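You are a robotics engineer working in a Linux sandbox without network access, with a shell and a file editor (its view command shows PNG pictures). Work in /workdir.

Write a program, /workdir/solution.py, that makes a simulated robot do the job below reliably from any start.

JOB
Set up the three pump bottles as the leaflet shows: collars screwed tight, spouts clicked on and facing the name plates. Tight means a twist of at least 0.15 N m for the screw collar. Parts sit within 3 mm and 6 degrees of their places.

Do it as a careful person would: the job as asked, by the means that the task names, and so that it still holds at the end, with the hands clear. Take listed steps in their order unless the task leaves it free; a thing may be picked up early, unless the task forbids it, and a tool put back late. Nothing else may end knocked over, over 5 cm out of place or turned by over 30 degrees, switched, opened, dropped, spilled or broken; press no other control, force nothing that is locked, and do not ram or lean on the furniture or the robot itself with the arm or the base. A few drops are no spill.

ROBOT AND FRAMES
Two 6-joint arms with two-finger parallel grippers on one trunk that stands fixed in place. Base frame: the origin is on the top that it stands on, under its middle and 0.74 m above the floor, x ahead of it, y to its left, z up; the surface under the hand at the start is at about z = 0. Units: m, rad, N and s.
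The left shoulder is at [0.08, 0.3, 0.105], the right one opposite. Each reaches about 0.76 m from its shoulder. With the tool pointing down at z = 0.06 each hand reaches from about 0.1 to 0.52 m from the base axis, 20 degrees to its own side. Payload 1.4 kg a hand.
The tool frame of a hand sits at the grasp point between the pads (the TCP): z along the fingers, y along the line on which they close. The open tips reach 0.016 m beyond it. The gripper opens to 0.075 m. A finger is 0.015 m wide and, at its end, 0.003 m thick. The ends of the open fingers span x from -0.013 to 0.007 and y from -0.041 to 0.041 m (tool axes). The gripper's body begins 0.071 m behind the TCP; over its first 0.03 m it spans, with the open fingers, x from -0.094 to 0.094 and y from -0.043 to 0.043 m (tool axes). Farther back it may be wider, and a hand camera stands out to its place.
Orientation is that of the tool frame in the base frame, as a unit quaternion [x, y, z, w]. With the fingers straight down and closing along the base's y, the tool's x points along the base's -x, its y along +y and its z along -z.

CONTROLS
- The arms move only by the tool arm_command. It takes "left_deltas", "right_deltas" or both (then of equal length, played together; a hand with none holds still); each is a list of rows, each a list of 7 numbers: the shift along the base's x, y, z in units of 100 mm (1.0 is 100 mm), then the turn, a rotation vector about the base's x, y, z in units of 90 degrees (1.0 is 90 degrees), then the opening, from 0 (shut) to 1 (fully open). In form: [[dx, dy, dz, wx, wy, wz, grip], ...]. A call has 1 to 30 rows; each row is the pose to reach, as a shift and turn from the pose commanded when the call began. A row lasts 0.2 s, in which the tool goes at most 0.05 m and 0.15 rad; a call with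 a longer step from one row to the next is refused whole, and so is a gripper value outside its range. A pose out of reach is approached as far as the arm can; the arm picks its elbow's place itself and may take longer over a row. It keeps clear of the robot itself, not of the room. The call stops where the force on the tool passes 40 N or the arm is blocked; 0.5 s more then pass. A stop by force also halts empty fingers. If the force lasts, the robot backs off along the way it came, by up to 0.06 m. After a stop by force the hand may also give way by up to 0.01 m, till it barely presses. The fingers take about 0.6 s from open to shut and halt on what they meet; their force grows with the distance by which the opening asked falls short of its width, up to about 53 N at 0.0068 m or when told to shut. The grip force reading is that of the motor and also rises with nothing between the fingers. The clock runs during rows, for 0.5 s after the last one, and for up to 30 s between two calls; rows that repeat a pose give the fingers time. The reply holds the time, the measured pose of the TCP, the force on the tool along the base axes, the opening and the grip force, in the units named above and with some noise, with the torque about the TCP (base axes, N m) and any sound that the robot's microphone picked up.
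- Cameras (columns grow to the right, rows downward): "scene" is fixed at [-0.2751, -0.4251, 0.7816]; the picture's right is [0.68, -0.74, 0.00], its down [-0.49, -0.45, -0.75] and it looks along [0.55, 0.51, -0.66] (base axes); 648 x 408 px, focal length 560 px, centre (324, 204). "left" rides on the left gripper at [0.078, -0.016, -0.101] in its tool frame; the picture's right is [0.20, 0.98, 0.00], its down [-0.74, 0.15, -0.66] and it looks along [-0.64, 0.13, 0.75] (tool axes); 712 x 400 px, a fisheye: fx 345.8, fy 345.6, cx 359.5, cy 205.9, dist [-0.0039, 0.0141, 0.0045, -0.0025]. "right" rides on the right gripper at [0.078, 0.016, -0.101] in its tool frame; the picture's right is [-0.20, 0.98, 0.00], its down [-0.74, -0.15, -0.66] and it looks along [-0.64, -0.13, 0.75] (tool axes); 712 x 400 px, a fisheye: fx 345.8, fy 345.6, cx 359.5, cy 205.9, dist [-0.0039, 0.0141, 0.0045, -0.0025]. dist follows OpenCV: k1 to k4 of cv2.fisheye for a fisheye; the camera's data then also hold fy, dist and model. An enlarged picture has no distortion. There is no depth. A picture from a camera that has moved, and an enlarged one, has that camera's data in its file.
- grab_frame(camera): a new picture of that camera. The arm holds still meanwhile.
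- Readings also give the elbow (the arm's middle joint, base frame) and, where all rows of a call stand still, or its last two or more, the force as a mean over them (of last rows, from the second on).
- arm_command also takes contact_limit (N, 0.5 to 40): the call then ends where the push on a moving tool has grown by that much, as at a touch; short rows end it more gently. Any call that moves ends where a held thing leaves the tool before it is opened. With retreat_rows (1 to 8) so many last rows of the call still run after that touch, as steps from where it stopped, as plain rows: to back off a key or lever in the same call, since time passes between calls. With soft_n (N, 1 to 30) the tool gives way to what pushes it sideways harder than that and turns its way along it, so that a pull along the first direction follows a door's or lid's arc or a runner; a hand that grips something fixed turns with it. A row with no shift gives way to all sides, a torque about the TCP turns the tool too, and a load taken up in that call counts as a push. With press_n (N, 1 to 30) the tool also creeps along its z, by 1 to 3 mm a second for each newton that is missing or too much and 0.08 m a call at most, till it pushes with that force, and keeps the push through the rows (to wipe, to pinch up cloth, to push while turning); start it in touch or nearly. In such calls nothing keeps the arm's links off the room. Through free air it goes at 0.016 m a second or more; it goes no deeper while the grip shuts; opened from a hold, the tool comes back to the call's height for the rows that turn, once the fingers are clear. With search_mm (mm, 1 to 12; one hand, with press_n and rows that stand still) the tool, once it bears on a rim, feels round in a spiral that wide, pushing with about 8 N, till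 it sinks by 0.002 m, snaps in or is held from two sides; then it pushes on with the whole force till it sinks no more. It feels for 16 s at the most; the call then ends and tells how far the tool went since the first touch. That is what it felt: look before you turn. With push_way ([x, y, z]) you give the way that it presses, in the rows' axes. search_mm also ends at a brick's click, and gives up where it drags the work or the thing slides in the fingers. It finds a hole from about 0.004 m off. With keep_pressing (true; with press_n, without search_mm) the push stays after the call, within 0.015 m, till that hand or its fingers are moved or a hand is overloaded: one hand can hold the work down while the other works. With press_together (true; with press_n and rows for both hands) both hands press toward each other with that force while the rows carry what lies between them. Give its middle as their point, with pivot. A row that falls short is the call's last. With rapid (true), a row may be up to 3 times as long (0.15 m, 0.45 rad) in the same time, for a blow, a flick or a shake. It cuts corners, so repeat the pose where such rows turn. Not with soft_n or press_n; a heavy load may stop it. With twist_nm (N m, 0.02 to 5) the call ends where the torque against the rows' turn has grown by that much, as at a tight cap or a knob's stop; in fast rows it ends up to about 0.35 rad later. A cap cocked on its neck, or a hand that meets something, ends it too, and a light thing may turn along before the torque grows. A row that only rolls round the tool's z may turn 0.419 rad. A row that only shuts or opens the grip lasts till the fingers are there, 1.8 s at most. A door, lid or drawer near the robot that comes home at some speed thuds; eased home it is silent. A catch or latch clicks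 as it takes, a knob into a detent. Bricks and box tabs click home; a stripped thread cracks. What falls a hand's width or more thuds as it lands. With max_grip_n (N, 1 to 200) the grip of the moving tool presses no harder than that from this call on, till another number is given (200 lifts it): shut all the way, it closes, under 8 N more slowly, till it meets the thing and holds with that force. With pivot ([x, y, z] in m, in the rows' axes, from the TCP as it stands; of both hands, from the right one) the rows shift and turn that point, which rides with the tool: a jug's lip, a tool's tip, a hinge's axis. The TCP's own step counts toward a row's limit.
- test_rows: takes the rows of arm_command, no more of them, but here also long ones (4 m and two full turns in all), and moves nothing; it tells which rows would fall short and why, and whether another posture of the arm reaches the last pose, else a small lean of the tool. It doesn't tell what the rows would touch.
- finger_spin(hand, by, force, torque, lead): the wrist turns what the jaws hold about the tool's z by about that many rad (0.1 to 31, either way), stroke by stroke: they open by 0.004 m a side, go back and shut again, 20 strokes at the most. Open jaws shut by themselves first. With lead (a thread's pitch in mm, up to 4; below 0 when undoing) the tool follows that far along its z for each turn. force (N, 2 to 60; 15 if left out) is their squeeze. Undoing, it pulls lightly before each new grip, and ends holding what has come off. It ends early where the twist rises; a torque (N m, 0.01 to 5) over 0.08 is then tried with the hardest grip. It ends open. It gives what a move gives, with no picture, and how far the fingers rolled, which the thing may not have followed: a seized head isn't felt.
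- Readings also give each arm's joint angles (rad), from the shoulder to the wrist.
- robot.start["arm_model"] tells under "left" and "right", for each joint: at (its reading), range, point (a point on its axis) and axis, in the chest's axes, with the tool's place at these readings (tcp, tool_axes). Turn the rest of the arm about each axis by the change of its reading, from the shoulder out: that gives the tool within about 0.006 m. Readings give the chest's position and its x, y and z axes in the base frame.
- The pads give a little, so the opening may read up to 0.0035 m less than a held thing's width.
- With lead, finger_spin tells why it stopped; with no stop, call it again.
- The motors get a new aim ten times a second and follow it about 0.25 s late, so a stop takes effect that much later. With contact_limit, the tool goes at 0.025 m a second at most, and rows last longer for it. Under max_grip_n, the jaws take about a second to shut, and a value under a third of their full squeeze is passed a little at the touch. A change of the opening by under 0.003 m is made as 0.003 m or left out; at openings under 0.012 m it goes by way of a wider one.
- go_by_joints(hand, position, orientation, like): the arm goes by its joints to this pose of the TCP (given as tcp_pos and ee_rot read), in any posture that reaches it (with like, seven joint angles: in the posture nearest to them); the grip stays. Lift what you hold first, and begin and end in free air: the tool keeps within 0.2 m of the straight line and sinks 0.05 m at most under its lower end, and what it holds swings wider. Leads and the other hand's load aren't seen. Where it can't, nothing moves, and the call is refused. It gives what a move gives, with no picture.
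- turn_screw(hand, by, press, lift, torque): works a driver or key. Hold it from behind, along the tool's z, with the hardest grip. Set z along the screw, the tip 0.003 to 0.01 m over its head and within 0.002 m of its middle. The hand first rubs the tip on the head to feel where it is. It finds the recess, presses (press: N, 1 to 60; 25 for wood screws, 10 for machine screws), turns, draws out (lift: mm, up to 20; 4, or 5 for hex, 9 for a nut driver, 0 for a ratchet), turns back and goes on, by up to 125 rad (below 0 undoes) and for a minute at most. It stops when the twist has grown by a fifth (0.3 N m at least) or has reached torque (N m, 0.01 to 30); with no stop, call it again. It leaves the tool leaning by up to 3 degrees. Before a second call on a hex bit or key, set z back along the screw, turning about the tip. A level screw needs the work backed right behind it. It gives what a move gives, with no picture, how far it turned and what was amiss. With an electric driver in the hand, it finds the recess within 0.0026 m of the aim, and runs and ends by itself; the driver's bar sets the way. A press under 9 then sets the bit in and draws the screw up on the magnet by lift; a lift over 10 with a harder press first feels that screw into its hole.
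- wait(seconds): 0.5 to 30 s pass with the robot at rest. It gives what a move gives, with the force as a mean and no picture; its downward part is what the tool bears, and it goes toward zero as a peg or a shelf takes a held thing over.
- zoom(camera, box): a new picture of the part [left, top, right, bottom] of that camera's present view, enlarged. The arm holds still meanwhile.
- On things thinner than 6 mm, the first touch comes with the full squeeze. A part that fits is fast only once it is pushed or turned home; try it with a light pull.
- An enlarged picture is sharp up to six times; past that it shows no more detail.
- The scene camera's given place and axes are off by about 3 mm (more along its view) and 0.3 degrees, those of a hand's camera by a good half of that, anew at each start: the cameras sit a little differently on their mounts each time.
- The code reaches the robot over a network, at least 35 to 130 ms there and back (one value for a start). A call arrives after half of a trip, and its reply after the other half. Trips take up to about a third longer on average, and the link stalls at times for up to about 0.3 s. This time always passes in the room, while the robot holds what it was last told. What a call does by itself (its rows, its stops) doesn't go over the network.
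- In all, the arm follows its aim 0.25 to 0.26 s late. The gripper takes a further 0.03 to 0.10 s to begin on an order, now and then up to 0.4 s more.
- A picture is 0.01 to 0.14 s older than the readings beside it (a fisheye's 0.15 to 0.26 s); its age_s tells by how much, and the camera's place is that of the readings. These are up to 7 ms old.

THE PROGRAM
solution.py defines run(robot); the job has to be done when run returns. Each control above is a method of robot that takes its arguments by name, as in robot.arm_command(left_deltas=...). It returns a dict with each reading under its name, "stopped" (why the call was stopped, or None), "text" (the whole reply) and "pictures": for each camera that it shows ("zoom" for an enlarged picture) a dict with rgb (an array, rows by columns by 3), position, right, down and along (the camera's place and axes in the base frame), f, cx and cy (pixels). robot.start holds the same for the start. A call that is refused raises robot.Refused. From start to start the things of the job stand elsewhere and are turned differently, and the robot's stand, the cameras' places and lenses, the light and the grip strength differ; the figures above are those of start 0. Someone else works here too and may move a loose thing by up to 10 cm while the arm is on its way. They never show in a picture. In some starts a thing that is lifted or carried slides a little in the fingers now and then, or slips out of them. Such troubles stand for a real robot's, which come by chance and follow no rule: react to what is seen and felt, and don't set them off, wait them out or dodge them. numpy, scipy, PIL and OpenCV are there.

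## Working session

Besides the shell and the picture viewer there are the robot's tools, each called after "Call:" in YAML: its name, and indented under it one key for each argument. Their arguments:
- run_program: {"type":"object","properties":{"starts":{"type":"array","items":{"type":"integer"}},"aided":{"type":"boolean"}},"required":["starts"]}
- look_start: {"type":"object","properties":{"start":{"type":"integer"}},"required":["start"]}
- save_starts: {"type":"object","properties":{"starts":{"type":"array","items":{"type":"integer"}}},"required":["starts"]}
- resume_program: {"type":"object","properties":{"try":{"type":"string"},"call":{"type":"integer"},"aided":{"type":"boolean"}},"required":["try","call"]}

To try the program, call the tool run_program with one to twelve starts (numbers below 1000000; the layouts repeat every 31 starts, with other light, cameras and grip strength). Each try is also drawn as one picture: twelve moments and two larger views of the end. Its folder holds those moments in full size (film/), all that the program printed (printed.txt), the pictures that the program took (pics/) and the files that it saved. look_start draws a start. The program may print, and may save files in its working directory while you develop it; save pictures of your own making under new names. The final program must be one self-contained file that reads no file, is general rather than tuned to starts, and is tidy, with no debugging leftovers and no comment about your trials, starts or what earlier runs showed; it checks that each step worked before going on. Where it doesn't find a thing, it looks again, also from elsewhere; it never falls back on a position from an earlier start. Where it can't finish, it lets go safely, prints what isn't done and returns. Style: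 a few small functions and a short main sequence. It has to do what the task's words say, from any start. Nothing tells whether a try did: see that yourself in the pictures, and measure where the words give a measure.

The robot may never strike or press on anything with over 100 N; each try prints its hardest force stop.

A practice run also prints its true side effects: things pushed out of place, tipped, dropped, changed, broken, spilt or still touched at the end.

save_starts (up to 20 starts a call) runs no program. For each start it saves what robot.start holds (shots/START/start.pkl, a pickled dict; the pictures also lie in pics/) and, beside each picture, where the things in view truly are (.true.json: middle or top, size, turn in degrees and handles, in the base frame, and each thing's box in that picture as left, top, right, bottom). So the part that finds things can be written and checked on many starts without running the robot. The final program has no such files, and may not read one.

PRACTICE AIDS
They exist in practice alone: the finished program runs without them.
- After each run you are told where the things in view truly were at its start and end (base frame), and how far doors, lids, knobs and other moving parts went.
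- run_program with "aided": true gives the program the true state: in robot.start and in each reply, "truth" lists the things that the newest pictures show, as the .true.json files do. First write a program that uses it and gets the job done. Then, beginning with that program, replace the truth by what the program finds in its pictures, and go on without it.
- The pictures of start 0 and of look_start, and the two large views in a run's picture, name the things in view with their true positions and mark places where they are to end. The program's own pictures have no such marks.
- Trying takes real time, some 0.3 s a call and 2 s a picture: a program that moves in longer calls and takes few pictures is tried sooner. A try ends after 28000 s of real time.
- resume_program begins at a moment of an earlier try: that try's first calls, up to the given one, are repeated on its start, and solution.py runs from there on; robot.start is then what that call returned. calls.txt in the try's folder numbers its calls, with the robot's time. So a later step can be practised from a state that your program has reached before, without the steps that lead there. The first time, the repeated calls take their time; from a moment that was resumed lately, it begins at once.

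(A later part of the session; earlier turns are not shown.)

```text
 385 1195.9 identify [ 511. -158.   60.] []
 388   look r w [ 0.1 -0.   0.2  0.  -0.   0. ] tr85 fi93 fi89 tr99 ra90 bo90 pu72 co79 co90 co93 sp83 na92 na64
 389 1213.8 identify [407. -16.  60.] []
 390 1213.8 identify [198. -49.  60.] []
 392   look r w [-0.3  0.1  0.  -0.   0.   0. ] tr86 fi88 fi89 tr99 ra81 ~ra81 ra81 pu79 pu79 pu87 co88 sp83 na77 na85 na98
 393 1224.7 identify [452.  80.  60.] []
 395   look r w [ 0.4  0.   0.2 -0.2  0.1  0. ] tr85? fi100 fi87 ra82 ~ra90 ra82 bo81 pu82 pu80 co90 sp89 na92 na94 na83
 396 1233.9 identify [182. 167.  60.] []
 397 1233.9 identify [514. -13.  60.] []
 399   look r w [ 1.1  0.5  0.1 -0.   0.1  0.1] tr83? fi94 fi90 ra77 ~ra77 ra77 pu81 pu79 pu84 sp84 na94 na93
 401   look r w [-0.4  0.3  0.5 -0.  -0.  -0. ] tr85 fi99 fi89 tr95 ra97 bo87 pu60 pu69 pu80 co86 co79 sp90 na92 na100 na74
 403   look r w [ 0.2 -0.4 -0.  -0.   0.1 -0. ] tr86 fi92 fi89 tr92 ra96 bo78 pu77 pu78 pu83 co87 co89 co93 sp92 na83 na94 na74
 404 1257.7 identify [238. -10.  60.] []
 405 1257.7 identify [113. 222.  60.] []
Trouble: found no bottle
Giving up: found no bottle
 405 1257.7 STEP withdraw
 406 1270.4 CHECKPOINT 406
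Not done: bottle (blue), bottle (cream), bottle (red), pump (blue), pump (cream), pump (red), collar (blue), collar (cream), collar (red), spout (blue), spout (cream), spout (red), name plate (blue), name plate (cream), name plate (red), tightening (blue), tightening (cream), tightening (red)
FINAL blue square bottle [ 175. -174.   52.] foot 0 yaw 12 tilt 0
FINAL white pump [420. 214.  72.] foot 10 yaw 93 tilt 0
FINAL blue name plate [361. 139.  24.] foot 8 yaw -87 tilt 0
FINAL cream square bottle [451. -23.  52.] foot 0 yaw 163 tilt 0
FINAL white pump [358. 211.  72.] foot 10 yaw 93 tilt 0
FINAL cream name plate [299. 136.  24.] foot 8 yaw -87 tilt 0
FINAL red square bottle [ 407. -298.   25.] foot 0 yaw 82 tilt 90
FINAL white pump [296. 208.  72.] foot 10 yaw 93 tilt 0
FINAL red name plate [423. 142.  24.] foot 8 yaw -87 tilt 0
FINAL screw collar [131. -15.   8.] foot 0 yaw 103 tilt 0
FINAL pump spout [158. 184.  11.] foot 0 yaw 120 tilt 0
FINAL screw collar [127.  62.   8.] foot 0 yaw -85 tilt 0
FINAL pump spout [235. -80.  11.] foot 0 yaw 124 tilt 0
FINAL screw collar [487. 118.   8.] foot 0 yaw -75 tilt 0
FINAL pump spout [ 353. -237.   11.] foot 0 yaw 30 tilt 0
 407 1270.4 END cpu 614 real 2198

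start 10: the program ran to its end; ended at 1482 s after 831 calls; force stops 0; side effects: none; picture: runs/035_start10/film.png
truly, at the start (base frame, m): blue square bottle middle [0.461, -0.348, 0.052], turned 152.0 degrees; white pump middle [0.42, 0.16, 0.072], turned 72.0 degrees; blue name plate middle [0.339, 0.11, 0.024], turned -108.0 degrees; cream square bottle middle [0.053, -0.114, 0.052], turned 126.0 degrees; white pump middle [0.361, 0.179, 0.072], turned 72.0 degrees; cream name plate middle [0.28, 0.129, 0.024], turned -108.0 degrees; red square bottle middle [0.31, -0.265, 0.052], turned -45.0 degrees; white pump middle [0.302, 0.198, 0.072], turned 72.0 degrees; red name plate middle [0.398, 0.091, 0.024], turned -108.0 degrees; screw collar middle [0.177, -0.075, 0.008], turned -91.0 degrees; pump spout middle [0.201, -0.26, 0.011], turned -118.0 degrees; screw collar middle [0.227, -0.019, 0.008], turned -98.0 degrees; pump spout middle [0.355, -0.354, 0.011], turned 11.0 degrees; screw collar middle [0.112, 0.059, 0.008], turned -79.0 degrees; pump spout middle [0.447, -0.204, 0.011], turned 6.0 degrees; medium hair roller middle [0.363, 0.261, 0.031], turned 90.0 degrees
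truly, at the end (base frame, m): blue square bottle middle [0.354, -0.016, 0.06], turned -90.0 degrees; white pump middle [0.354, -0.165, 0.086], turned 90.0 degrees; blue name plate middle [0.303, -0.016, 0.038], turned -91.0 degrees; cream square bottle middle [0.354, -0.09, 0.06], turned 178.0 degrees; white pump middle [0.353, -0.09, 0.086], turned 67.0 degrees; cream name plate middle [0.303, -0.089, 0.038], turned -89.0 degrees; red square bottle middle [0.354, -0.165, 0.06], turned 178.0 degrees; white pump middle [0.354, -0.016, 0.086], turned 43.0 degrees; red name plate middle [0.303, -0.164, 0.038], turned -89.0 degrees; screw collar middle [0.354, -0.165, 0.109], turned -162.0 degrees; pump spout middle [0.34, -0.164, 0.149], turned -92.0 degrees; screw collar middle [0.354, -0.09, 0.109], turned -88.0 degrees; pump spout middle [0.34, -0.016, 0.149], turned -90.0 degrees; screw collar middle [0.354, -0.016, 0.109], turned -137.0 degrees; pump spout middle [0.339, -0.091, 0.149], turned -89.0 degrees; toy duck middle [0.21, -0.57, 0.021], turned -60.0 degrees
? co76 co59 sp19? sp85 na91
 817   look r z [-0.1  0.1  0.  -0.   0.  -0. ] fi99 fi92 tr96 bo67 bo79 pu23? pu73 co74 co95 sp26! na100 na91
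 819   look r z [ 0.  -0.2 -0.1  0.   0.  -0. ] fi99 fi91 tr96 bo71 bo83 pu15? pu76 co82 co90 sp25! na97 na89
 819 1460.8   lined [0. 0.] [ 0.8  1.2  5.   0.   0.  -0.1] | TRUE [ 303. -164.   54.] foot 38 yaw -90 tilt 0 est [ 305. -166.]
 821   look r z [ 0.2 -0.2 -0.5  0.   0.  -0. ] fi100 fi90 tr99 bo80 bo78 pu79 co63 co92 sp31? na100 na97
 821 1463.8   entered [-0.5 -0.1 -6.8 -1.2  1.6 -0.6] | TRUE [ 303. -165.   43.] foot 27 yaw -91 tilt 2 est [ 304. -167.]
 823   look r z [ 0.1  0.4  0.2 -0.1 -0.   0. ] fi99 fi92 tr99 bo67 bo96 pu90 co72 co100 sp34? na100 na100
 823 1466.5   lowered [-0.2  0.7  1.   0.3 -0.1 -0.1] lag [-0.4 -0.6  0.8 -1.4 -0.8 -0.8] F [2. 5. 2.] w 43.6
 826   look r w [-0.   0.3 -0.4 -0.  -0.1  0. ] tr78 fi96 fi88 tr100 ra95 bo93 bo76 bo93 pu42? pu71 pu88 co87 co96 co84 sp76 sp60 sp43! na90 na92 na83 ~na93 na93
 826 1470.6   SITS name plate [ 0.6  0.9 -0.2  0.6 -0.2  2.2] | TRUE [ 303. -164.   38.] foot 22 yaw -89 tilt 0 est [ 305. -167.]
 828   look s z  tr92 bo71 bo89 pu23? co75 co79 sp91 sp88 na92 na94
 830   look s z  tr92 bo72 bo86 pu46? co76 co67 sp89 sp83 na91 na96
 830 1481.1   LEAN 0.3 [ 0.7  0.7 -0.   0.1 -0.8  1. ] | TRUE [ 303. -164.   38.] foot 22 yaw -89 tilt 0 est [ 305. -167.]
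 830 1481.1 CHECKPOINT 830
 830 1481.1 STEP withdraw
 830 1481.1 CHECKPOINT 830
The three pump bottles are set up.
FINAL blue square bottle [354. -16.  60.] foot 8 yaw -90 tilt 0
FINAL white pump [ 354. -165.   86.] foot 24 yaw 90 tilt 0
FINAL blue name plate [303. -16.  38.] foot 22 yaw -91 tilt 0
FINAL cream square bottle [354. -90.  60.] foot 8 yaw 178 tilt 0
FINAL white pump [353. -90.  86.] foot 24 yaw 67 tilt 0
FINAL cream name plate [303. -89.  38.] foot 22 yaw -89 tilt 0
FINAL red square bottle [ 354. -165.   60.] foot 8 yaw 178 tilt 0
FINAL white pump [354. -16.  86.] foot 24 yaw 43 tilt 0
FINAL red name plate [ 303. -164.   38.] foot 22 yaw -89 tilt 0
FINAL screw collar [ 354. -165.  109.] foot 100 yaw -162 tilt 0
FINAL pump spout [ 340. -164.  149.] foot 138 yaw -92 tilt 0
FINAL screw collar [354. -90. 109.] foot 100 yaw -88 tilt 0
FINAL pump spout [340. -16. 149.] foot 138 yaw -90 tilt 0
FINAL screw collar [354. -16. 109.] foot 100 yaw -137 tilt 0
FINAL pump spout [339. -91. 149.] foot 138 yaw -89 tilt 0
 831 1481.1 END cpu 326 real 3092

start 11: the program ran to its end; ended at 320 s after 194 calls; force stops 0; side effects: pump core is still touched; picture: runs/035_start11/film.png
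truly, at the start (base frame, m): blue square bottle middle [0.444, -0.386, 0.052], turned 35.0 degrees; white pump middle [0.46, 0.137, 0.072], turned 104.0 degrees; blue name plate middle [0.418, 0.052, 0.024], turned -76.0 degrees; cream square bottle middle [0.291, -0.318, 0.052], turned 149.0 degrees; white pump middle [0.4, 0.122, 0.072], turned 104.0 degrees; cream name plate middle [0.358, 0.037, 0.024], turned -76.0 degrees; red square bottle middle [0.121, -0.133, 0.052], turned -1.0 degrees; white pump middle [0.34, 0.106, 0.072], turned 104.0 degrees; red name plate middle [0.478, 0.067, 0.024], turned -76.0 degrees; screw collar middle [0.182, 0.157, 0.008], turned 5.0 degrees; pump spout middle [0.162, -0.326, 0.011], turned -112.0 degrees; screw collar middle [0.21, -0.019, 0.008], turned 174.0 degrees; pump spout middle [0.365, -0.4, 0.011], turned 26.0 degrees; screw collar middle [0.204, 0.053, 0.008], turned -148.0 degrees; pump spout middle [0.467, -0.191, 0.011], turned -95.0 degrees; small hair roller middle [0.363, 0.278, 0.031], turned 90.0 degrees
truly, at the end (base frame, m): blue square bottle middle [0.354, -0.064, 0.06], turned -180.0 degrees; white pump middle [0.344, -0.156, 0.192], turned 58.0 degrees; blue name plate middle [0.418, 0.052, 0.024], turned -76.0 degrees; cream square bottle middle [0.353, -0.14, 0.06], turned -180.0 degrees; white pump middle [0.353, -0.063, 0.086], turned 105.0 degrees; red square bottle middle [0.353, -0.215, 0.06], turned -90.0 degrees; white pump middle [0.353, -0.216, 0.086], turned 107.0 degrees; red name plate middle [0.478, 0.067, 0.024], turned -76.0 degrees; pump spout middle [0.162, -0.326, 0.011], turned -112.0 degrees; screw collar middle [0.21, -0.019, 0.008], turned 174.0 degrees; pump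 spout middle [0.365, -0.4, 0.011], turned 26.0 degrees; screw collar middle [0.204, 0.053, 0.008], turned -148.0 degrees; pump spout middle [0.467, -0.191, 0.011], turned -95.0 degrees; bottle caddy middle [0.34, -0.14, 0.017], turned -90.0 degrees; toy duck middle [0.21, -0.62, 0.021], turned -60.0 degrees; orange bath cup middle [0.125, -0.625, 0.017], turned 90.0 degrees
ilt 4 off 63
Trouble: arm_command was refused: row 1 steps farther than a row can; nothing moved
 187  314.3   RECOVER ['run:1531', 'insist:1477', 'recover:1441', 'send:928']
       ODD white pump [ 345. -156.  192.] foot 129 yaw 58 tilt 4 off 63
Trouble: arm_command was refused: row 1 steps farther than a row can; nothing moved
 188  314.3   RECOVER ['run:1531', 'insist:1477', 'recover:1441', 'send:928']
       ODD white pump [ 345. -156.  192.] foot 129 yaw 58 tilt 4 off 63
Trouble: arm_command was refused: row 1 steps farther than a row can; nothing moved
 189  314.3   RECOVER ['run:1531', 'insist:1477', 'recover:1441', 'send:928']
       ODD white pump [ 345. -156.  192.] foot 129 yaw 58 tilt 4 off 63
Trouble: arm_command was refused: row 1 steps farther than a row can; nothing moved
 190  314.3   RECOVER ['run:1531', 'insist:1477', 'recover:1441', 'send:928']
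       ODD white pump [ 345. -156.  192.] foot 129 yaw 58 tilt 4 off 63
Trouble: arm_command was refused: row 1 steps farther than a row can; nothing moved
 191  314.3   RECOVER ['run:1531', 'insist:1477', 'recover:1441', 'send:928']
       ODD white pump [ 345. -156.  192.] foot 129 yaw 58 tilt 4 off 63
Trouble: arm_command was refused: row 1 steps farther than a row can; nothing moved
Not done: pump (cream), collar (blue), collar (cream), collar (red), spout (blue), spout (cream), spout (red), name plate (blue), name plate (cream), name plate (red), tightening (blue), tightening (cream), tightening (red)
FINAL blue square bottle [354. -64.  60.] foot 8 yaw -180 tilt 0
FINAL white pump [ 344. -156.  192.] foot 129 yaw 58 tilt 4
FINAL blue name plate [418.  52.  24.] foot 8 yaw -76 tilt 0
FINAL cream square bottle [ 353. -140.   60.] foot 8 yaw -180 tilt 0
FINAL white pump [353. -63.  86.] foot 24 yaw 105 tilt 0
FINAL cream name plate [358.  37.  24.] foot 8 yaw -76 tilt 0
FINAL red square bottle [ 353. -215.   60.] foot 8 yaw -90 tilt 0
FINAL white pump [ 353. -216.   86.] foot 24 yaw 107 tilt 0
FINAL red name plate [478.  67.  24.] foot 8 yaw -76 tilt 0
FINAL pump spout [ 162. -326.   11.] foot 0 yaw -112 tilt 0
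FINAL screw collar [210. -19.   8.] foot 0 yaw 174 tilt 0
FINAL pump spout [ 365. -400.   11.] foot 0 yaw 26 tilt 0
FINAL screw collar [204.  53.   8.] foot 0 yaw -148 tilt 0
FINAL pump spout [ 467. -191.   11.] foot 0 yaw -95 tilt 0
FINAL bottle caddy [ 340. -140.   17.] foot 0 yaw -90 tilt 0
 194  314.3 END cpu 102 real 712

start 12: the program ran to its end; ended at 1262 s after 693 calls; force stops 0; side effects: none; picture: runs/035_start12/film.png
truly, at the start (base frame, m): blue square bottle middle [0.228, -0.173, 0.052], turned 178.0 degrees; white pump middle [0.367, 0.275, 0.072], turned 90.0 degrees; blue name plate middle [0.305, 0.203, 0.024], turned -90.0 degrees; cream square bottle middle [0.175, -0.044, 0.052], turned -55.0 degrees; white pump middle [0.305, 0.275, 0.072], turned 90.0 degrees; cream name plate middle [0.243, 0.203, 0.024], turned -90.0 degrees; red square bottle middle [0.094, -0.092, 0.052], turned -81.0 degrees; white pump middle [0.243, 0.275, 0.072], turned 90.0 degrees; red name plate middle [0.367, 0.203, 0.024], turned -90.0 degrees; screw collar middle [0.43, 0.046, 0.008], turned 95.0 degrees; pump spout middle [0.405, -0.081, 0.011], turned -16.0 degrees; screw collar middle [0.373, 0.118, 0.008], turned 6.0 degrees; pump spout middle [0.143, 0.186, 0.011], turned -114.0 degrees; screw collar middle [0.192, 0.036, 0.008], turned 94.0 degrees; pump spout middle [0.278, -0.305, 0.011], turned 83.0 degrees; medium hair roller middle [0.415, 0.361, 0.015], turned 90.0 degrees
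truly, at the end (base frame, m): blue square bottle middle [0.304, 0.085, 0.06], turned -92.0 degrees; white pump middle [0.304, -0.065, 0.086], turned 74.0 degrees; blue name plate middle [0.253, 0.086, 0.038], turned -90.0 degrees; cream square bottle middle [0.304, 0.01, 0.06], turned -92.0 degrees; white pump middle [0.304, 0.085, 0.086], turned 41.0 degrees; cream name plate middle [0.253, 0.01, 0.038], turned -91.0 degrees; red square bottle middle [0.303, -0.066, 0.06], turned -90.0 degrees; white pump middle [0.304, 0.009, 0.086], turned 24.0 degrees; red name plate middle [0.253, -0.066, 0.038], turned -90.0 degrees; screw collar middle [0.304, 0.01, 0.109], turned 60.0 degrees; pump spout middle [0.289, -0.066, 0.149], turned -88.0 degrees; screw collar middle [0.303, -0.066, 0.109], turned 148.0 degrees; pump spout middle [0.289, 0.086, 0.149], turned -92.0 degrees; screw collar middle [0.304, 0.085, 0.109], turned 126.0 degrees; pump spout middle [0.29, 0.009, 0.149], turned -91.0 degrees; large hair roller middle [0.185, 0.495, 0.031], turned 90.0 degrees
o62 sp17! na98 na39! na87
 677   look l z [ 0.5  0.2 -0.1  0.   0.1  0. ] fi89 fi99 tr99 bo88 bo80 bo85 pu73 co92 co47? sp16! na98 na39! na88
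 679   look l z [-0.1 -0.2 -0.2  0.1 -0.   0. ] fi90 fi99 tr93 bo83 bo84 bo87 pu57 co87 co41? co58 sp18! na95 na41! na91
 679 1236.1   lined [0. 0.] [-0.4 -0.6  3.4  0.6  0.1  0.7] | TRUE [252.   9.  53.] foot 37 yaw -91 tilt 1 est [252.  13.]
 682   look l z [-0.2  0.4 -0.2 -0.  -0.   0.1] fi90 fi97 tr98 bo83 bo84 pu70 co97 sp17? na95 na59 na59
 682 1241.4   entered [-0.7  0.8 -7.6  2.3  0.4  0.8] | TRUE [253.  10.  42.] foot 25 yaw -90 tilt 2 est [252.  14.]
 684   look l z [ 0.4 -0.3 -0.2 -0.1  0.   0. ] fi91 fi98 tr100 bo64 bo78 bo86 pu60 co97 sp0? na94 na59 na91
 684 1244.2   lowered [ 0.3  0.2  0.2  0.1 -0.2 -0.1] lag [-0.3 -0.8  0.5 -0.4 -0.9 -0.1] F [-1. -7.  1.] w 44.2
 687   look l w [-0.4  0.4 -0.  -0.   0.1 -0.1] tr75 fi88 fi96 tr95 ra95 bo76 bo77 bo57 pu84 pu48? co94 co82 co93 sp65 sp0? na95 na58 na42!
 687 1248.5   SITS name plate [-0.   0.  -0.6 -0.2 -0.1  0.4] | TRUE [253.  10.  38.] foot 22 yaw -91 tilt 0 est [252.  14.]
 690   look s z  tr100 ra88 bo65 bo90 bo100 co91 co88 co85 sp80 sp83 sp76 na100 na64 na58
 692   look s z  tr100 ra88 bo74 bo88 bo96 co96 co76 co88 sp84 sp84 sp75 na100 na62 na50
 692 1261.3   LEAN 0.1 [ 0.4  0.1 -0.   0.1 -0.5 -1.3] | TRUE [253.  10.  38.] foot 22 yaw -91 tilt 0 est [252.  14.]
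 692 1261.3 CHECKPOINT 692
 692 1261.3 STEP withdraw
 692 1261.3 CHECKPOINT 692
The three pump bottles are set up.
FINAL blue square bottle [304.  85.  60.] foot 8 yaw -92 tilt 0
FINAL white pump [304. -65.  86.] foot 24 yaw 74 tilt 0
FINAL blue name plate [253.  86.  38.] foot 22 yaw -90 tilt 0
FINAL cream square bottle [304.  10.  60.] foot 8 yaw -92 tilt 0
FINAL white pump [304.  85.  86.] foot 24 yaw 41 tilt 0
FINAL cream name plate [253.  10.  38.] foot 22 yaw -91 tilt 0
FINAL red square bottle [303. -66.  60.] foot 8 yaw -90 tilt 0
FINAL white pump [304.   9.  86.] foot 24 yaw 24 tilt 0
FINAL red name plate [253. -66.  38.] foot 22 yaw -90 tilt 0
FINAL screw collar [304.  10. 109.] foot 100 yaw 60 tilt 0
FINAL pump spout [289. -66. 149.] foot 138 yaw -88 tilt 0
FINAL screw collar [303. -66. 109.] foot 100 yaw 148 tilt 0
FINAL pump spout [289.  86. 149.] foot 138 yaw -92 tilt 0
FINAL screw collar [304.  85. 109.] foot 100 yaw 126 tilt 0
FINAL pump spout [290.   9. 149.] foot 138 yaw -91 tilt 0
 693 1261.3 END cpu 272 real 2570

start 13: the program ran to its end; ended at 1491 s after 844 calls; force stops 0; side effects: none; picture: runs/035_start13/film.png
truly, at the start (base frame, m): blue square bottle middle [0.279, -0.657, 0.052], turned -161.0 degrees; white pump middle [0.44, -0.083, 0.072], turned 95.0 degrees; blue name plate middle [0.384, -0.16, 0.024], turned -85.0 degrees; cream square bottle middle [0.464, -0.401, 0.052], turned -121.0 degrees; white pump middle [0.378, -0.088, 0.072], turned 95.0 degrees; cream name plate middle [0.322, -0.165, 0.024], turned -85.0 degrees; red square bottle middle [0.411, -0.573, 0.052], turned -171.0 degrees; white pump middle [0.316, -0.093, 0.072], turned 95.0 degrees; red name plate middle [0.446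, -0.155, 0.024], turned -85.0 degrees; screw collar middle [0.184, -0.128, 0.008], turned -103.0 degrees; pump spout middle [0.141, -0.471, 0.011], turned 76.0 degrees; screw collar middle [0.114, -0.192, 0.008], turned 32.0 degrees; pump spout middle [0.133, -0.012, 0.011], turned -99.0 degrees; screw collar middle [0.469, -0.326, 0.008], turned -105.0 degrees; pump spout middle [0.154, -0.294, 0.011], turned -99.0 degrees; roller heater middle [0.335, 0.33, 0.045], turned -90.0 degrees
truly, at the end (base frame, m): blue square bottle middle [0.355, -0.265, 0.06], turned -90.0 degrees; white pump middle [0.354, -0.415, 0.086], turned 43.0 degrees; blue name plate middle [0.303, -0.265, 0.038], turned -89.0 degrees; cream square bottle middle [0.354, -0.34, 0.06], turned -92.0 degrees; white pump middle [0.354, -0.34, 0.086], turned 40.0 degrees; cream name plate middle [0.303, -0.34, 0.038], turned -89.0 degrees; red square bottle middle [0.354, -0.415, 0.06], turned 179.0 degrees; white pump middle [0.355, -0.265, 0.086], turned 87.0 degrees; red name plate middle [0.303, -0.415, 0.038], turned -90.0 degrees; screw collar middle [0.355, -0.265, 0.109], turned -138.0 degrees; pump spout middle [0.341, -0.266, 0.149], turned -90.0 degrees; screw collar middle [0.354, -0.415, 0.109], turned 119.0 degrees; pump spout middle [0.339, -0.416, 0.149], turned -89.0 degrees; screw collar middle [0.354, -0.34, 0.109], turned -52.0 degrees; pump spout middle [0.34, -0.34, 0.149], turned -88.0 degrees; clear lid middle [0.35, 0.58, 0.049], turned 0.0 degrees
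[ 1.  -0.6  2.9  0.3  0.6 -0.5] | TRUE [ 304. -415.   53.] foot 36 yaw -91 tilt 1 est [ 303. -421.]
 829   look r z [-0.  -0.  -0.1  0.   0.   0. ] fi98 fi90 tr96 bo78 bo71 pu7? pu27? co82 co53 sp32! na89 na93
 829 1466.6   entered [-0.5  0.5 -5.2  1.   1.9 -0.4] | TRUE [ 303. -415.   45.] foot 28 yaw -91 tilt 2 est [ 302. -421.]
 831   look r z [ 0.2  0.1  0.  -0.1 -0.   0.1] fi97 fi89 tr98 bo72 bo92 pu40? co75 co67 sp32? na91 na94
 833   look r z [ 0.1 -0.3 -0.1  0.  -0.   0. ] fi98 fi89 tr100 bo86 bo86 pu37? co81 co75 sp27? na94 na89
 835   look r z [ 0.3  0.5  0.1 -0.   0.  -0.1] fi97 fi89 tr99 bo67 bo96 pu43? co81 co69 sp29? na100 na100
 835 1474.8   lowered [-0.1 -0.2  0.2  0.  -0.5  0. ] lag [ 0.   1.2  1.   0.1  0.2 -0.5] F [-2.  2.  6.] w 44.2
 839   look r w [-0.8 -0.7 -0.2  0.  -0.1 -0. ] tr76 fi95 fi88 tr100 ra88 bo91 bo57 bo89 pu61 pu68 pu62 co94 co80 co75 sp70 sp44! sp65 na86 na84 na72 ~na75 na72
 839 1480.8   SITS name plate [ 0.3 -0.1  0.1  0.   0.   0. ] | TRUE [ 303. -415.   38.] foot 22 yaw -90 tilt 0 est [ 302. -421.]
 841   look s z  tr97 bo95 bo91 bo95 pu21? pu58 co72 co80 sp83 sp82 na96 na92 na92
 843   look s z  tr97 bo100 bo89 bo92 pu50 pu42? co80 co78 sp83 sp85 na89 na92 na89
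 843 1490.2   LEAN 0.1 [ 0.5  0.  -0.   0.  -0.8  0.6] | TRUE [ 303. -415.   38.] foot 22 yaw -90 tilt 0 est [ 302. -421.]
 843 1490.2 CHECKPOINT 843
 843 1490.2 STEP withdraw
 843 1490.2 CHECKPOINT 843
The three pump bottles are set up.
FINAL blue square bottle [ 355. -265.   60.] foot 8 yaw -90 tilt 0
FINAL white pump [ 354. -415.   86.] foot 24 yaw 43 tilt 0
FINAL blue name plate [ 303. -265.   38.] foot 22 yaw -89 tilt 0
FINAL cream square bottle [ 354. -340.   60.] foot 8 yaw -92 tilt 0
FINAL white pump [ 354. -340.   86.] foot 24 yaw 40 tilt 0
FINAL cream name plate [ 303. -340.   38.] foot 22 yaw -89 tilt 0
FINAL red square bottle [ 354. -415.   60.] foot 8 yaw 179 tilt 0
FINAL white pump [ 355. -265.   86.] foot 24 yaw 87 tilt 0
FINAL red name plate [ 303. -415.   38.] foot 22 yaw -90 tilt 0
FINAL screw collar [ 355. -265.  109.] foot 100 yaw -138 tilt 0
FINAL pump spout [ 341. -266.  149.] foot 138 yaw -90 tilt 0
FINAL screw collar [ 354. -415.  109.] foot 100 yaw 119 tilt 0
FINAL pump spout [ 339. -416.  149.] foot 138 yaw -89 tilt 0
FINAL screw collar [ 354. -340.  109.] foot 100 yaw -52 tilt 0
FINAL pump spout [ 340. -340.  149.] foot 138 yaw -88 tilt 0
 844 1490.2 END cpu 333 real 3129

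start 14: the program ran to its end; ended at 1539 s after 491 calls; force stops 0; side effects: none; picture: runs/035_start14/film.png
truly, at the start (base frame, m): blue square bottle middle [0.158, 0.169, 0.052], turned -60.0 degrees; white pump middle [0.414, 0.337, 0.072], turned 87.0 degrees; blue name plate middle [0.348, 0.268, 0.024], turned -93.0 degrees; cream square bottle middle [0.19, -0.125, 0.052], turned 135.0 degrees; white pump middle [0.352, 0.34, 0.072], turned 87.0 degrees; cream name plate middle [0.287, 0.271, 0.024], turned -93.0 degrees; red square bottle middle [0.165, 0.051, 0.052], turned -91.0 degrees; white pump middle [0.29, 0.343, 0.072], turned 87.0 degrees; red name plate middle [0.41, 0.265, 0.024], turned -93.0 degrees; screw collar middle [0.231, 0.09, 0.008], turned 113.0 degrees; pump spout middle [0.213, -0.028, 0.011], turned -142.0 degrees; screw collar middle [0.131, -0.043, 0.008], turned 118.0 degrees; pump spout middle [0.336, -0.165, 0.011], turned -67.0 degrees; screw collar middle [0.478, 0.091, 0.008], turned -161.0 degrees; pump spout middle [0.415, -0.112, 0.011], turned -30.0 degrees; drying rack middle [0.35, 0.297, 0.049], turned 87.0 degrees
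truly, at the end (base frame, m): blue square bottle middle [0.354, 0.135, 0.06], turned -90.0 degrees; white pump middle [0.414, 0.337, 0.072], turned 87.0 degrees; blue name plate middle [0.348, 0.268, 0.024], turned -93.0 degrees; cream square bottle middle [0.421, 0.081, 0.042], turned 93.0 degrees; white pump middle [0.352, 0.34, 0.072], turned 87.0 degrees; cream name plate middle [0.287, 0.271, 0.024], turned -93.0 degrees; red square bottle middle [0.353, -0.014, 0.06], turned -180.0 degrees; white pump middle [0.29, 0.343, 0.072], turned 87.0 degrees; red name plate middle [0.41, 0.265, 0.024], turned -93.0 degrees; pump spout middle [0.213, -0.028, 0.011], turned -142.0 degrees; screw collar middle [0.131, -0.043, 0.008], turned 118.0 degrees; pump spout middle [0.336, -0.165, 0.011], turned -67.0 degrees; screw collar middle [0.481, 0.091, 0.008], turned -162.0 degrees; pump spout middle [0.415, -0.112, 0.011], turned -30.0 degrees; large hair roller middle [0.235, 0.545, 0.031], turned 90.0 degrees; small hair roller middle [0.235, 0.478, 0.031], turned 90.0 degrees
 1450.0 identify [425. 101.  60.] []
 466 1450.0 identify [514. 158.  60.] []
 468   look r w [ 0.3  0.3 -0.1 -0.1  0.   0. ] tr74 fi100 fi89 tr97 ra93 bo95 bo95 pu59 pu81 pu60 co0! co89 na83 na81 na96
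 469 1461.5 identify [195. 363.  60.] []
 472   look l w [ 0.1 -0.2  0.2  0.   0.1  0. ] tr74 fi89 fi84 tr100 bo89 sp61 sp75
 473 1479.5 identify [465. -76.  60.] []
 474 1479.5 identify [ 189. -354.   60.] []
 475 1479.5 identify [ 469. -103.   60.] []
 478   look r w [ 0.2 -0.   0.   0.1  0.   0.1] tr82 fi100 fi91 tr95 ra93 bo96 pu70 pu74 pu64 na79 na79 na94
 479 1498.3 identify [482. 319.  60.] []
 481   look r w [ 0.2  0.7  0.3  0.   0.1 -0.1] tr79 fi100 fi88 tr93 ra98 bo96 bo94 pu52 pu60 pu69 co88 sp72 sp77 sp61 na77 na83 na94
 482 1507.5 identify [506.   6.  60.] []
 483 1507.5 identify [ 488. -124.   60.] []
 485   look r w [-0.4 -1.7  0.2  0.2 -0.1  0.1] tr76 fi89 fi90 tr96 ra91 bo99 bo94 pu74 pu76 co7! co80 na81 na92 na79
 486 1518.0 identify [503.  13.  60.] []
 488   look r w [ 0.4  0.6 -0.  -0.1  0.1 -0.1] tr83 fi97 fi90 tr96 ra90 bo93 pu35? pu84 pu66 co96 na81 na81 na92
 489 1527.0 identify [204. 370.  60.] []
Trouble: found no bottle
Giving up: found no bottle
 489 1527.0 STEP withdraw
 490 1539.0 CHECKPOINT 490
Not done: bottle (cream), pump (blue), pump (cream), pump (red), collar (blue), collar (cream), collar (red), spout (blue), spout (cream), spout (red), name plate (blue), name plate (cream), name plate (red), tightening (blue), tightening (cream), tightening (red)
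FINAL blue square bottle [354. 135.  60.] foot 8 yaw -90 tilt 0
FINAL white pump [414. 337.  72.] foot 10 yaw 87 tilt 0
FINAL blue name plate [348. 268.  24.] foot 8 yaw -93 tilt 0
FINAL cream square bottle [421.  81.  42.] foot -9 yaw 93 tilt 126
FINAL white pump [352. 340.  72.] foot 10 yaw 87 tilt 0
FINAL cream name plate [287. 271.  24.] foot 8 yaw -93 tilt 0
FINAL red square bottle [353. -14.  60.] foot 8 yaw -180 tilt 0
FINAL white pump [290. 343.  72.] foot 10 yaw 87 tilt 0
FINAL red name plate [410. 265.  24.] foot 8 yaw -93 tilt 0
FINAL screw collar [231.  90.   8.] foot 0 yaw 113 tilt 0
FINAL pump spout [213. -28.  11.] foot 0 yaw -142 tilt 0
FINAL screw collar [131. -43.   8.] foot 0 yaw 118 tilt 0
FINAL pump spout [ 336. -165.   11.] foot 0 yaw -67 tilt 0
FINAL screw collar [481.  91.   8.] foot 0 yaw -162 tilt 0
FINAL pump spout [ 415. -112.   11.] foot 0 yaw -30 tilt 0
 491 1539.0 END cpu 643 real 2535

start 15: the program ran to its end; ended at 1245 s after 679 calls; force stops 0; side effects: none; picture: runs/035_start15/film.png
truly, at the start (base frame, m): blue square bottle middle [0.131, -0.096, 0.052], turned -133.0 degrees; white pump middle [0.415, 0.323, 0.072], turned 82.0 degrees; blue name plate middle [0.356, 0.248, 0.024], turned -87.0 degrees; cream square bottle middle [0.437, -0.141, 0.052], turned 66.0 degrees; white pump middle [0.352, 0.32, 0.072], turned 93.0 degrees; cream name plate middle [0.294, 0.245, 0.024], turned -87.0 degrees; red square bottle middle [0.316, -0.106, 0.052], turned 131.0 degrees; white pump middle [0.291, 0.317, 0.072], turned 94.0 degrees; red name plate middle [0.418, 0.252, 0.024], turned -87.0 degrees; screw collar middle [0.214, 0.352, 0.008], turned -40.0 degrees; pump spout middle [0.443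, 0.035, 0.011], turned -154.0 degrees; screw collar middle [0.446, 0.166, 0.008], turned 155.0 degrees; pump spout middle [0.252, 0.053, 0.011], turned -168.0 degrees; screw collar middle [0.439, 0.103, 0.008], turned 27.0 degrees; pump spout middle [0.133, 0.107, 0.011], turned 117.0 degrees; drying rack middle [0.354, 0.278, 0.049], turned 93.0 degrees
truly, at the end (base frame, m): blue square bottle middle [0.354, 0.135, 0.06], turned -92.0 degrees; white pump middle [0.354, -0.015, 0.086], turned 44.0 degrees; blue name plate middle [0.303, 0.136, 0.038], turned -90.0 degrees; cream square bottle middle [0.354, 0.06, 0.06], turned 178.0 degrees; white pump middle [0.354, 0.06, 0.086], turned 28.0 degrees; cream name plate middle [0.303, 0.061, 0.038], turned -89.0 degrees; red square bottle middle [0.354, -0.015, 0.06], turned 88.0 degrees; white pump middle [0.353, 0.135, 0.086], turned 60.0 degrees; red name plate middle [0.303, -0.015, 0.038], turned -90.0 degrees; screw collar middle [0.354, -0.015, 0.109], turned -106.0 degrees; pump spout middle [0.339, -0.016, 0.149], turned -88.0 degrees; screw collar middle [0.354, 0.135, 0.109], turned 165.0 degrees; pump spout middle [0.339, 0.06, 0.149], turned -90.0 degrees; screw collar middle [0.354, 0.06, 0.109], turned 35.0 degrees; pump spout middle [0.339, 0.136, 0.149], turned -92.0 degrees; large hair roller middle [0.235, 0.545, 0.031], turned 90.0 degrees
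fi100 tr99 bo92 bo84 pu71 pu87 co68 co83 co88 sp67 sp83 na86 na93
 663   look s z  tr82 bo36?
 664   look l z [ 0.3 -0.  -0.3  0.1 -0.   0.1] fi91 fi100 tr99 bo86 bo96 pu79 pu73 co68 co91 sp21! sp83 na98 na100
 666   look l z [ 0.1  0.  -0.   0.  -0.   0. ] fi91 fi99 tr98 bo92 bo93 pu64 pu73 co65 co94 sp23! sp81 na95 na100
 666 1221.3   lined [0. 0.] [-0.3 -0.4  3.2 -0.6  0.7 -0.5] | TRUE [303. -15.  53.] foot 36 yaw -90 tilt 1 est [302. -14.]
 668   look l z [ 0.2 -0.1 -0.1  0.  -0.  -0. ] fi91 fi100 tr98 bo90 bo84 pu79 pu73 co72 co97 sp31! sp82 na91 na97
 668 1224.4   entered [-0.9  0.7 -5.3  0.4  1.4 -0.4] | TRUE [302. -14.  44.] foot 28 yaw -90 tilt 1 est [302. -14.]
 670   look l z [-0.4  0.7  0.6 -0.1 -0.   0. ] fi91 fi100 tr98 bo84 bo83 pu76 pu89 co65 co86 sp31? sp76 na91 na97
 670 1227.2   lowered [-0.1  0.5  0.2 -0.1  0.1  0. ] lag [ 0.3  1.1  0.8 -1.1  1.2  0.6] F [ 0. -0.  3.] w 43.4
 673   look l w [-0.  -0.2 -0.4  0.1  0.  -0.1] tr81 fi88 fi96 tr99 ra96 bo92 bo73 bo81 pu87 pu17? pu66 co68 co91 co100 sp60 sp75 na96 na76 na83 ~na80 na83
 673 1231.7   SITS name plate [ 0.4  0.3  0.3  0.2  0.  -0.9] | TRUE [303. -15.  38.] foot 22 yaw -90 tilt 0 est [302. -14.]
 676   look s z  tr91 bo70 co87 na86 na83
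 678   look s z  tr84 bo70 co75 na93 na87
 678 1244.5   LEAN 0.3 [-0.1  0.1 -0.  -0.2  0.7 -0.5] | TRUE [303. -15.  38.] foot 22 yaw -90 tilt 0 est [302. -14.]
 678 1244.5 CHECKPOINT 678
 678 1244.5 STEP withdraw
 678 1244.5 CHECKPOINT 678
The three pump bottles are set up.
FINAL blue square bottle [354. 135.  60.] foot 8 yaw -92 tilt 0
FINAL white pump [354. -15.  86.] foot 24 yaw 44 tilt 0
FINAL blue name plate [303. 136.  38.] foot 22 yaw -90 tilt 0
FINAL cream square bottle [354.  60.  60.] foot 8 yaw 178 tilt 0
FINAL white pump [354.  60.  86.] foot 24 yaw 28 tilt 0
FINAL cream name plate [303.  61.  38.] foot 22 yaw -89 tilt 0
FINAL red square bottle [354. -15.  60.] foot 8 yaw 88 tilt 0
FINAL white pump [353. 135.  86.] foot 24 yaw 60 tilt 0
FINAL red name plate [303. -15.  38.] foot 22 yaw -90 tilt 0
FINAL screw collar [354. -15. 109.] foot 100 yaw -106 tilt 0
FINAL pump spout [339. -16. 149.] foot 138 yaw -88 tilt 0
FINAL screw collar [354. 135. 109.] foot 100 yaw 165 tilt 0
FINAL pump spout [339.  60. 149.] foot 138 yaw -90 tilt 0
FINAL screw collar [354.  60. 109.] foot 100 yaw 35 tilt 0
FINAL pump spout [339. 136. 149.] foot 138 yaw -92 tilt 0
 679 1244.5 END cpu 250 real 2690

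start 16: the program ran to its end; ended at 1412 s after 770 calls; force stops 0; side effects: none; picture: runs/035_start16/film.png
truly, at the start (base frame, m): blue square bottle middle [0.2, -0.208, 0.052], turned -135.0 degrees; white pump middle [0.458, 0.34, 0.072], turned 90.0 degrees; blue name plate middle [0.396, 0.268, 0.024], turned -90.0 degrees; cream square bottle middle [0.321, -0.11, 0.052], turned -103.0 degrees; white pump middle [0.396, 0.34, 0.072], turned 90.0 degrees; cream name plate middle [0.334, 0.268, 0.024], turned -90.0 degrees; red square bottle middle [0.464, -0.018, 0.052], turned 98.0 degrees; white pump middle [0.334, 0.34, 0.072], turned 90.0 degrees; red name plate middle [0.458, 0.268, 0.024], turned -90.0 degrees; screw collar middle [0.169, 0.047, 0.008], turned 41.0 degrees; pump spout middle [0.148, 0.142, 0.011], turned -140.0 degrees; screw collar middle [0.431, 0.114, 0.008], turned -160.0 degrees; pump spout middle [0.241, -0.041, 0.011], turned -54.0 degrees; screw collar middle [0.249, 0.163, 0.008], turned -116.0 degrees; pump spout middle [0.494, 0.143, 0.011], turned -12.0 degrees; drying rack middle [0.396, 0.297, 0.049], turned 90.0 degrees
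truly, at the end (base frame, m): blue square bottle middle [0.354, 0.135, 0.06], turned 178.0 degrees; white pump middle [0.354, -0.014, 0.086], turned 44.0 degrees; blue name plate middle [0.303, 0.135, 0.038], turned -91.0 degrees; cream square bottle middle [0.354, 0.06, 0.06], turned -2.0 degrees; white pump middle [0.354, 0.059, 0.086], turned 39.0 degrees; cream name plate middle [0.303, 0.061, 0.038], turned -91.0 degrees; red square bottle middle [0.354, -0.015, 0.06], turned 178.0 degrees; white pump middle [0.354, 0.135, 0.086], turned 56.0 degrees; red name plate middle [0.303, -0.015, 0.038], turned -90.0 degrees; screw collar middle [0.354, 0.06, 0.109], turned 13.0 degrees; pump spout middle [0.34, -0.015, 0.149], turned -89.0 degrees; screw collar middle [0.354, -0.015, 0.109], turned 103.0 degrees; pump spout middle [0.34, 0.135, 0.149], turned -90.0 degrees; screw collar middle [0.354, 0.135, 0.109], turned -142.0 degrees; pump spout middle [0.34, 0.059, 0.149], turned -89.0 degrees; large hair roller middle [0.235, 0.545, 0.031], turned 90.0 degrees
fi92 fi100 tr36? bo72 bo64 pu42? pu87 co82 co35? co58 sp17! sp31? na61 na54 ~na98 na98
 750   look l z [ 0.9 -0.4 -0.1  0.   0.  -0. ] fi94 fi100 tr70 bo86 bo97 pu77 pu63 co82 co63 sp33? sp74 na100 na97
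 757   look l z [ 0.5 -0.6 -0.4  0.   0.   0. ] fi92 fi100 tr88 bo79 bo92 pu71 pu73 co90 co68 sp36! sp69 na98 na95
 757 1388.2   lined [0. 0.] [ 0.3 -0.9  3.7 -0.8  2.8  0.8] | TRUE [303. -16.  53.] foot 37 yaw -89 tilt 1 est [305. -17.]
 759   look l z [-0.1  0.4 -0.   0.   0.   0.1] fi94 fi100 tr98 bo80 bo89 pu85 pu77 co89 co89 sp31? sp83 na98 na95
 759 1391.3   entered [-0.6  0.7 -4.4  0.4  3.5  1.1] | TRUE [303. -14.  45.] foot 29 yaw -89 tilt 1 est [305. -16.]
 761   look l z [ 0.2  0.  -0.2  0.  -0.1  0.1] fi93 fi100 tr98 bo83 bo91 pu86 pu53 co87 co71 sp23? sp76 na100 na100
 761 1394.4   lowered [ 0.1  0.3  0.4 -0.   0.5  0.1] lag [ 0.5 -1.2  0.8 -0.9  1.3 -0.3] F [ 2. -8.  0.] w 43.9
 764   look l w [-0.   0.1 -0.  -0.   0.  -0.1] tr83 fi88 fi94 tr99 ra99 bo96 bo81 bo95 pu91 pu81 co86 co58 co72 sp64 sp78 na94 na87 na79 ~na71 na79
 764 1398.7   SITS name plate [ 0.4  0.5  0.1 -0.1 -0.  -0.7] | TRUE [303. -15.  38.] foot 22 yaw -90 tilt 0 est [305. -16.]
 767   look s z  tr92 bo88 co88 sp100 na90 na92
 769   look s z  tr92 bo90 co86 sp100 na90 na91
 769 1411.7   LEAN 0.1 [-0.5  0.3 -0.  -0.1  1.1 -0.5] | TRUE [303. -15.  38.] foot 22 yaw -90 tilt 0 est [304. -16.]
 769 1411.7 CHECKPOINT 769
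 769 1411.7 STEP withdraw
 769 1411.7 CHECKPOINT 769
The three pump bottles are set up.
FINAL blue square bottle [354. 135.  60.] foot 8 yaw 178 tilt 0
FINAL white pump [354. -14.  86.] foot 24 yaw 44 tilt 0
FINAL blue name plate [303. 135.  38.] foot 22 yaw -91 tilt 0
FINAL cream square bottle [354.  60.  60.] foot 8 yaw -2 tilt 0
FINAL white pump [354.  59.  86.] foot 24 yaw 39 tilt 0
FINAL cream name plate [303.  61.  38.] foot 22 yaw -91 tilt 0
FINAL red square bottle [354. -15.  60.] foot 8 yaw 178 tilt 0
FINAL white pump [354. 135.  86.] foot 24 yaw 56 tilt 0
FINAL red name plate [303. -15.  38.] foot 22 yaw -90 tilt 0
FINAL screw collar [354.  60. 109.] foot 100 yaw 13 tilt 0
FINAL pump spout [340. -15. 149.] foot 138 yaw -89 tilt 0
FINAL screw collar [354. -15. 109.] foot 100 yaw 103 tilt 0
FINAL pump spout [340. 135. 149.] foot 138 yaw -90 tilt 0
FINAL screw collar [354. 135. 109.] foot 100 yaw -142 tilt 0
FINAL pump spout [340.  59. 149.] foot 138 yaw -89 tilt 0
 770 1411.7 END cpu 381 real 2957

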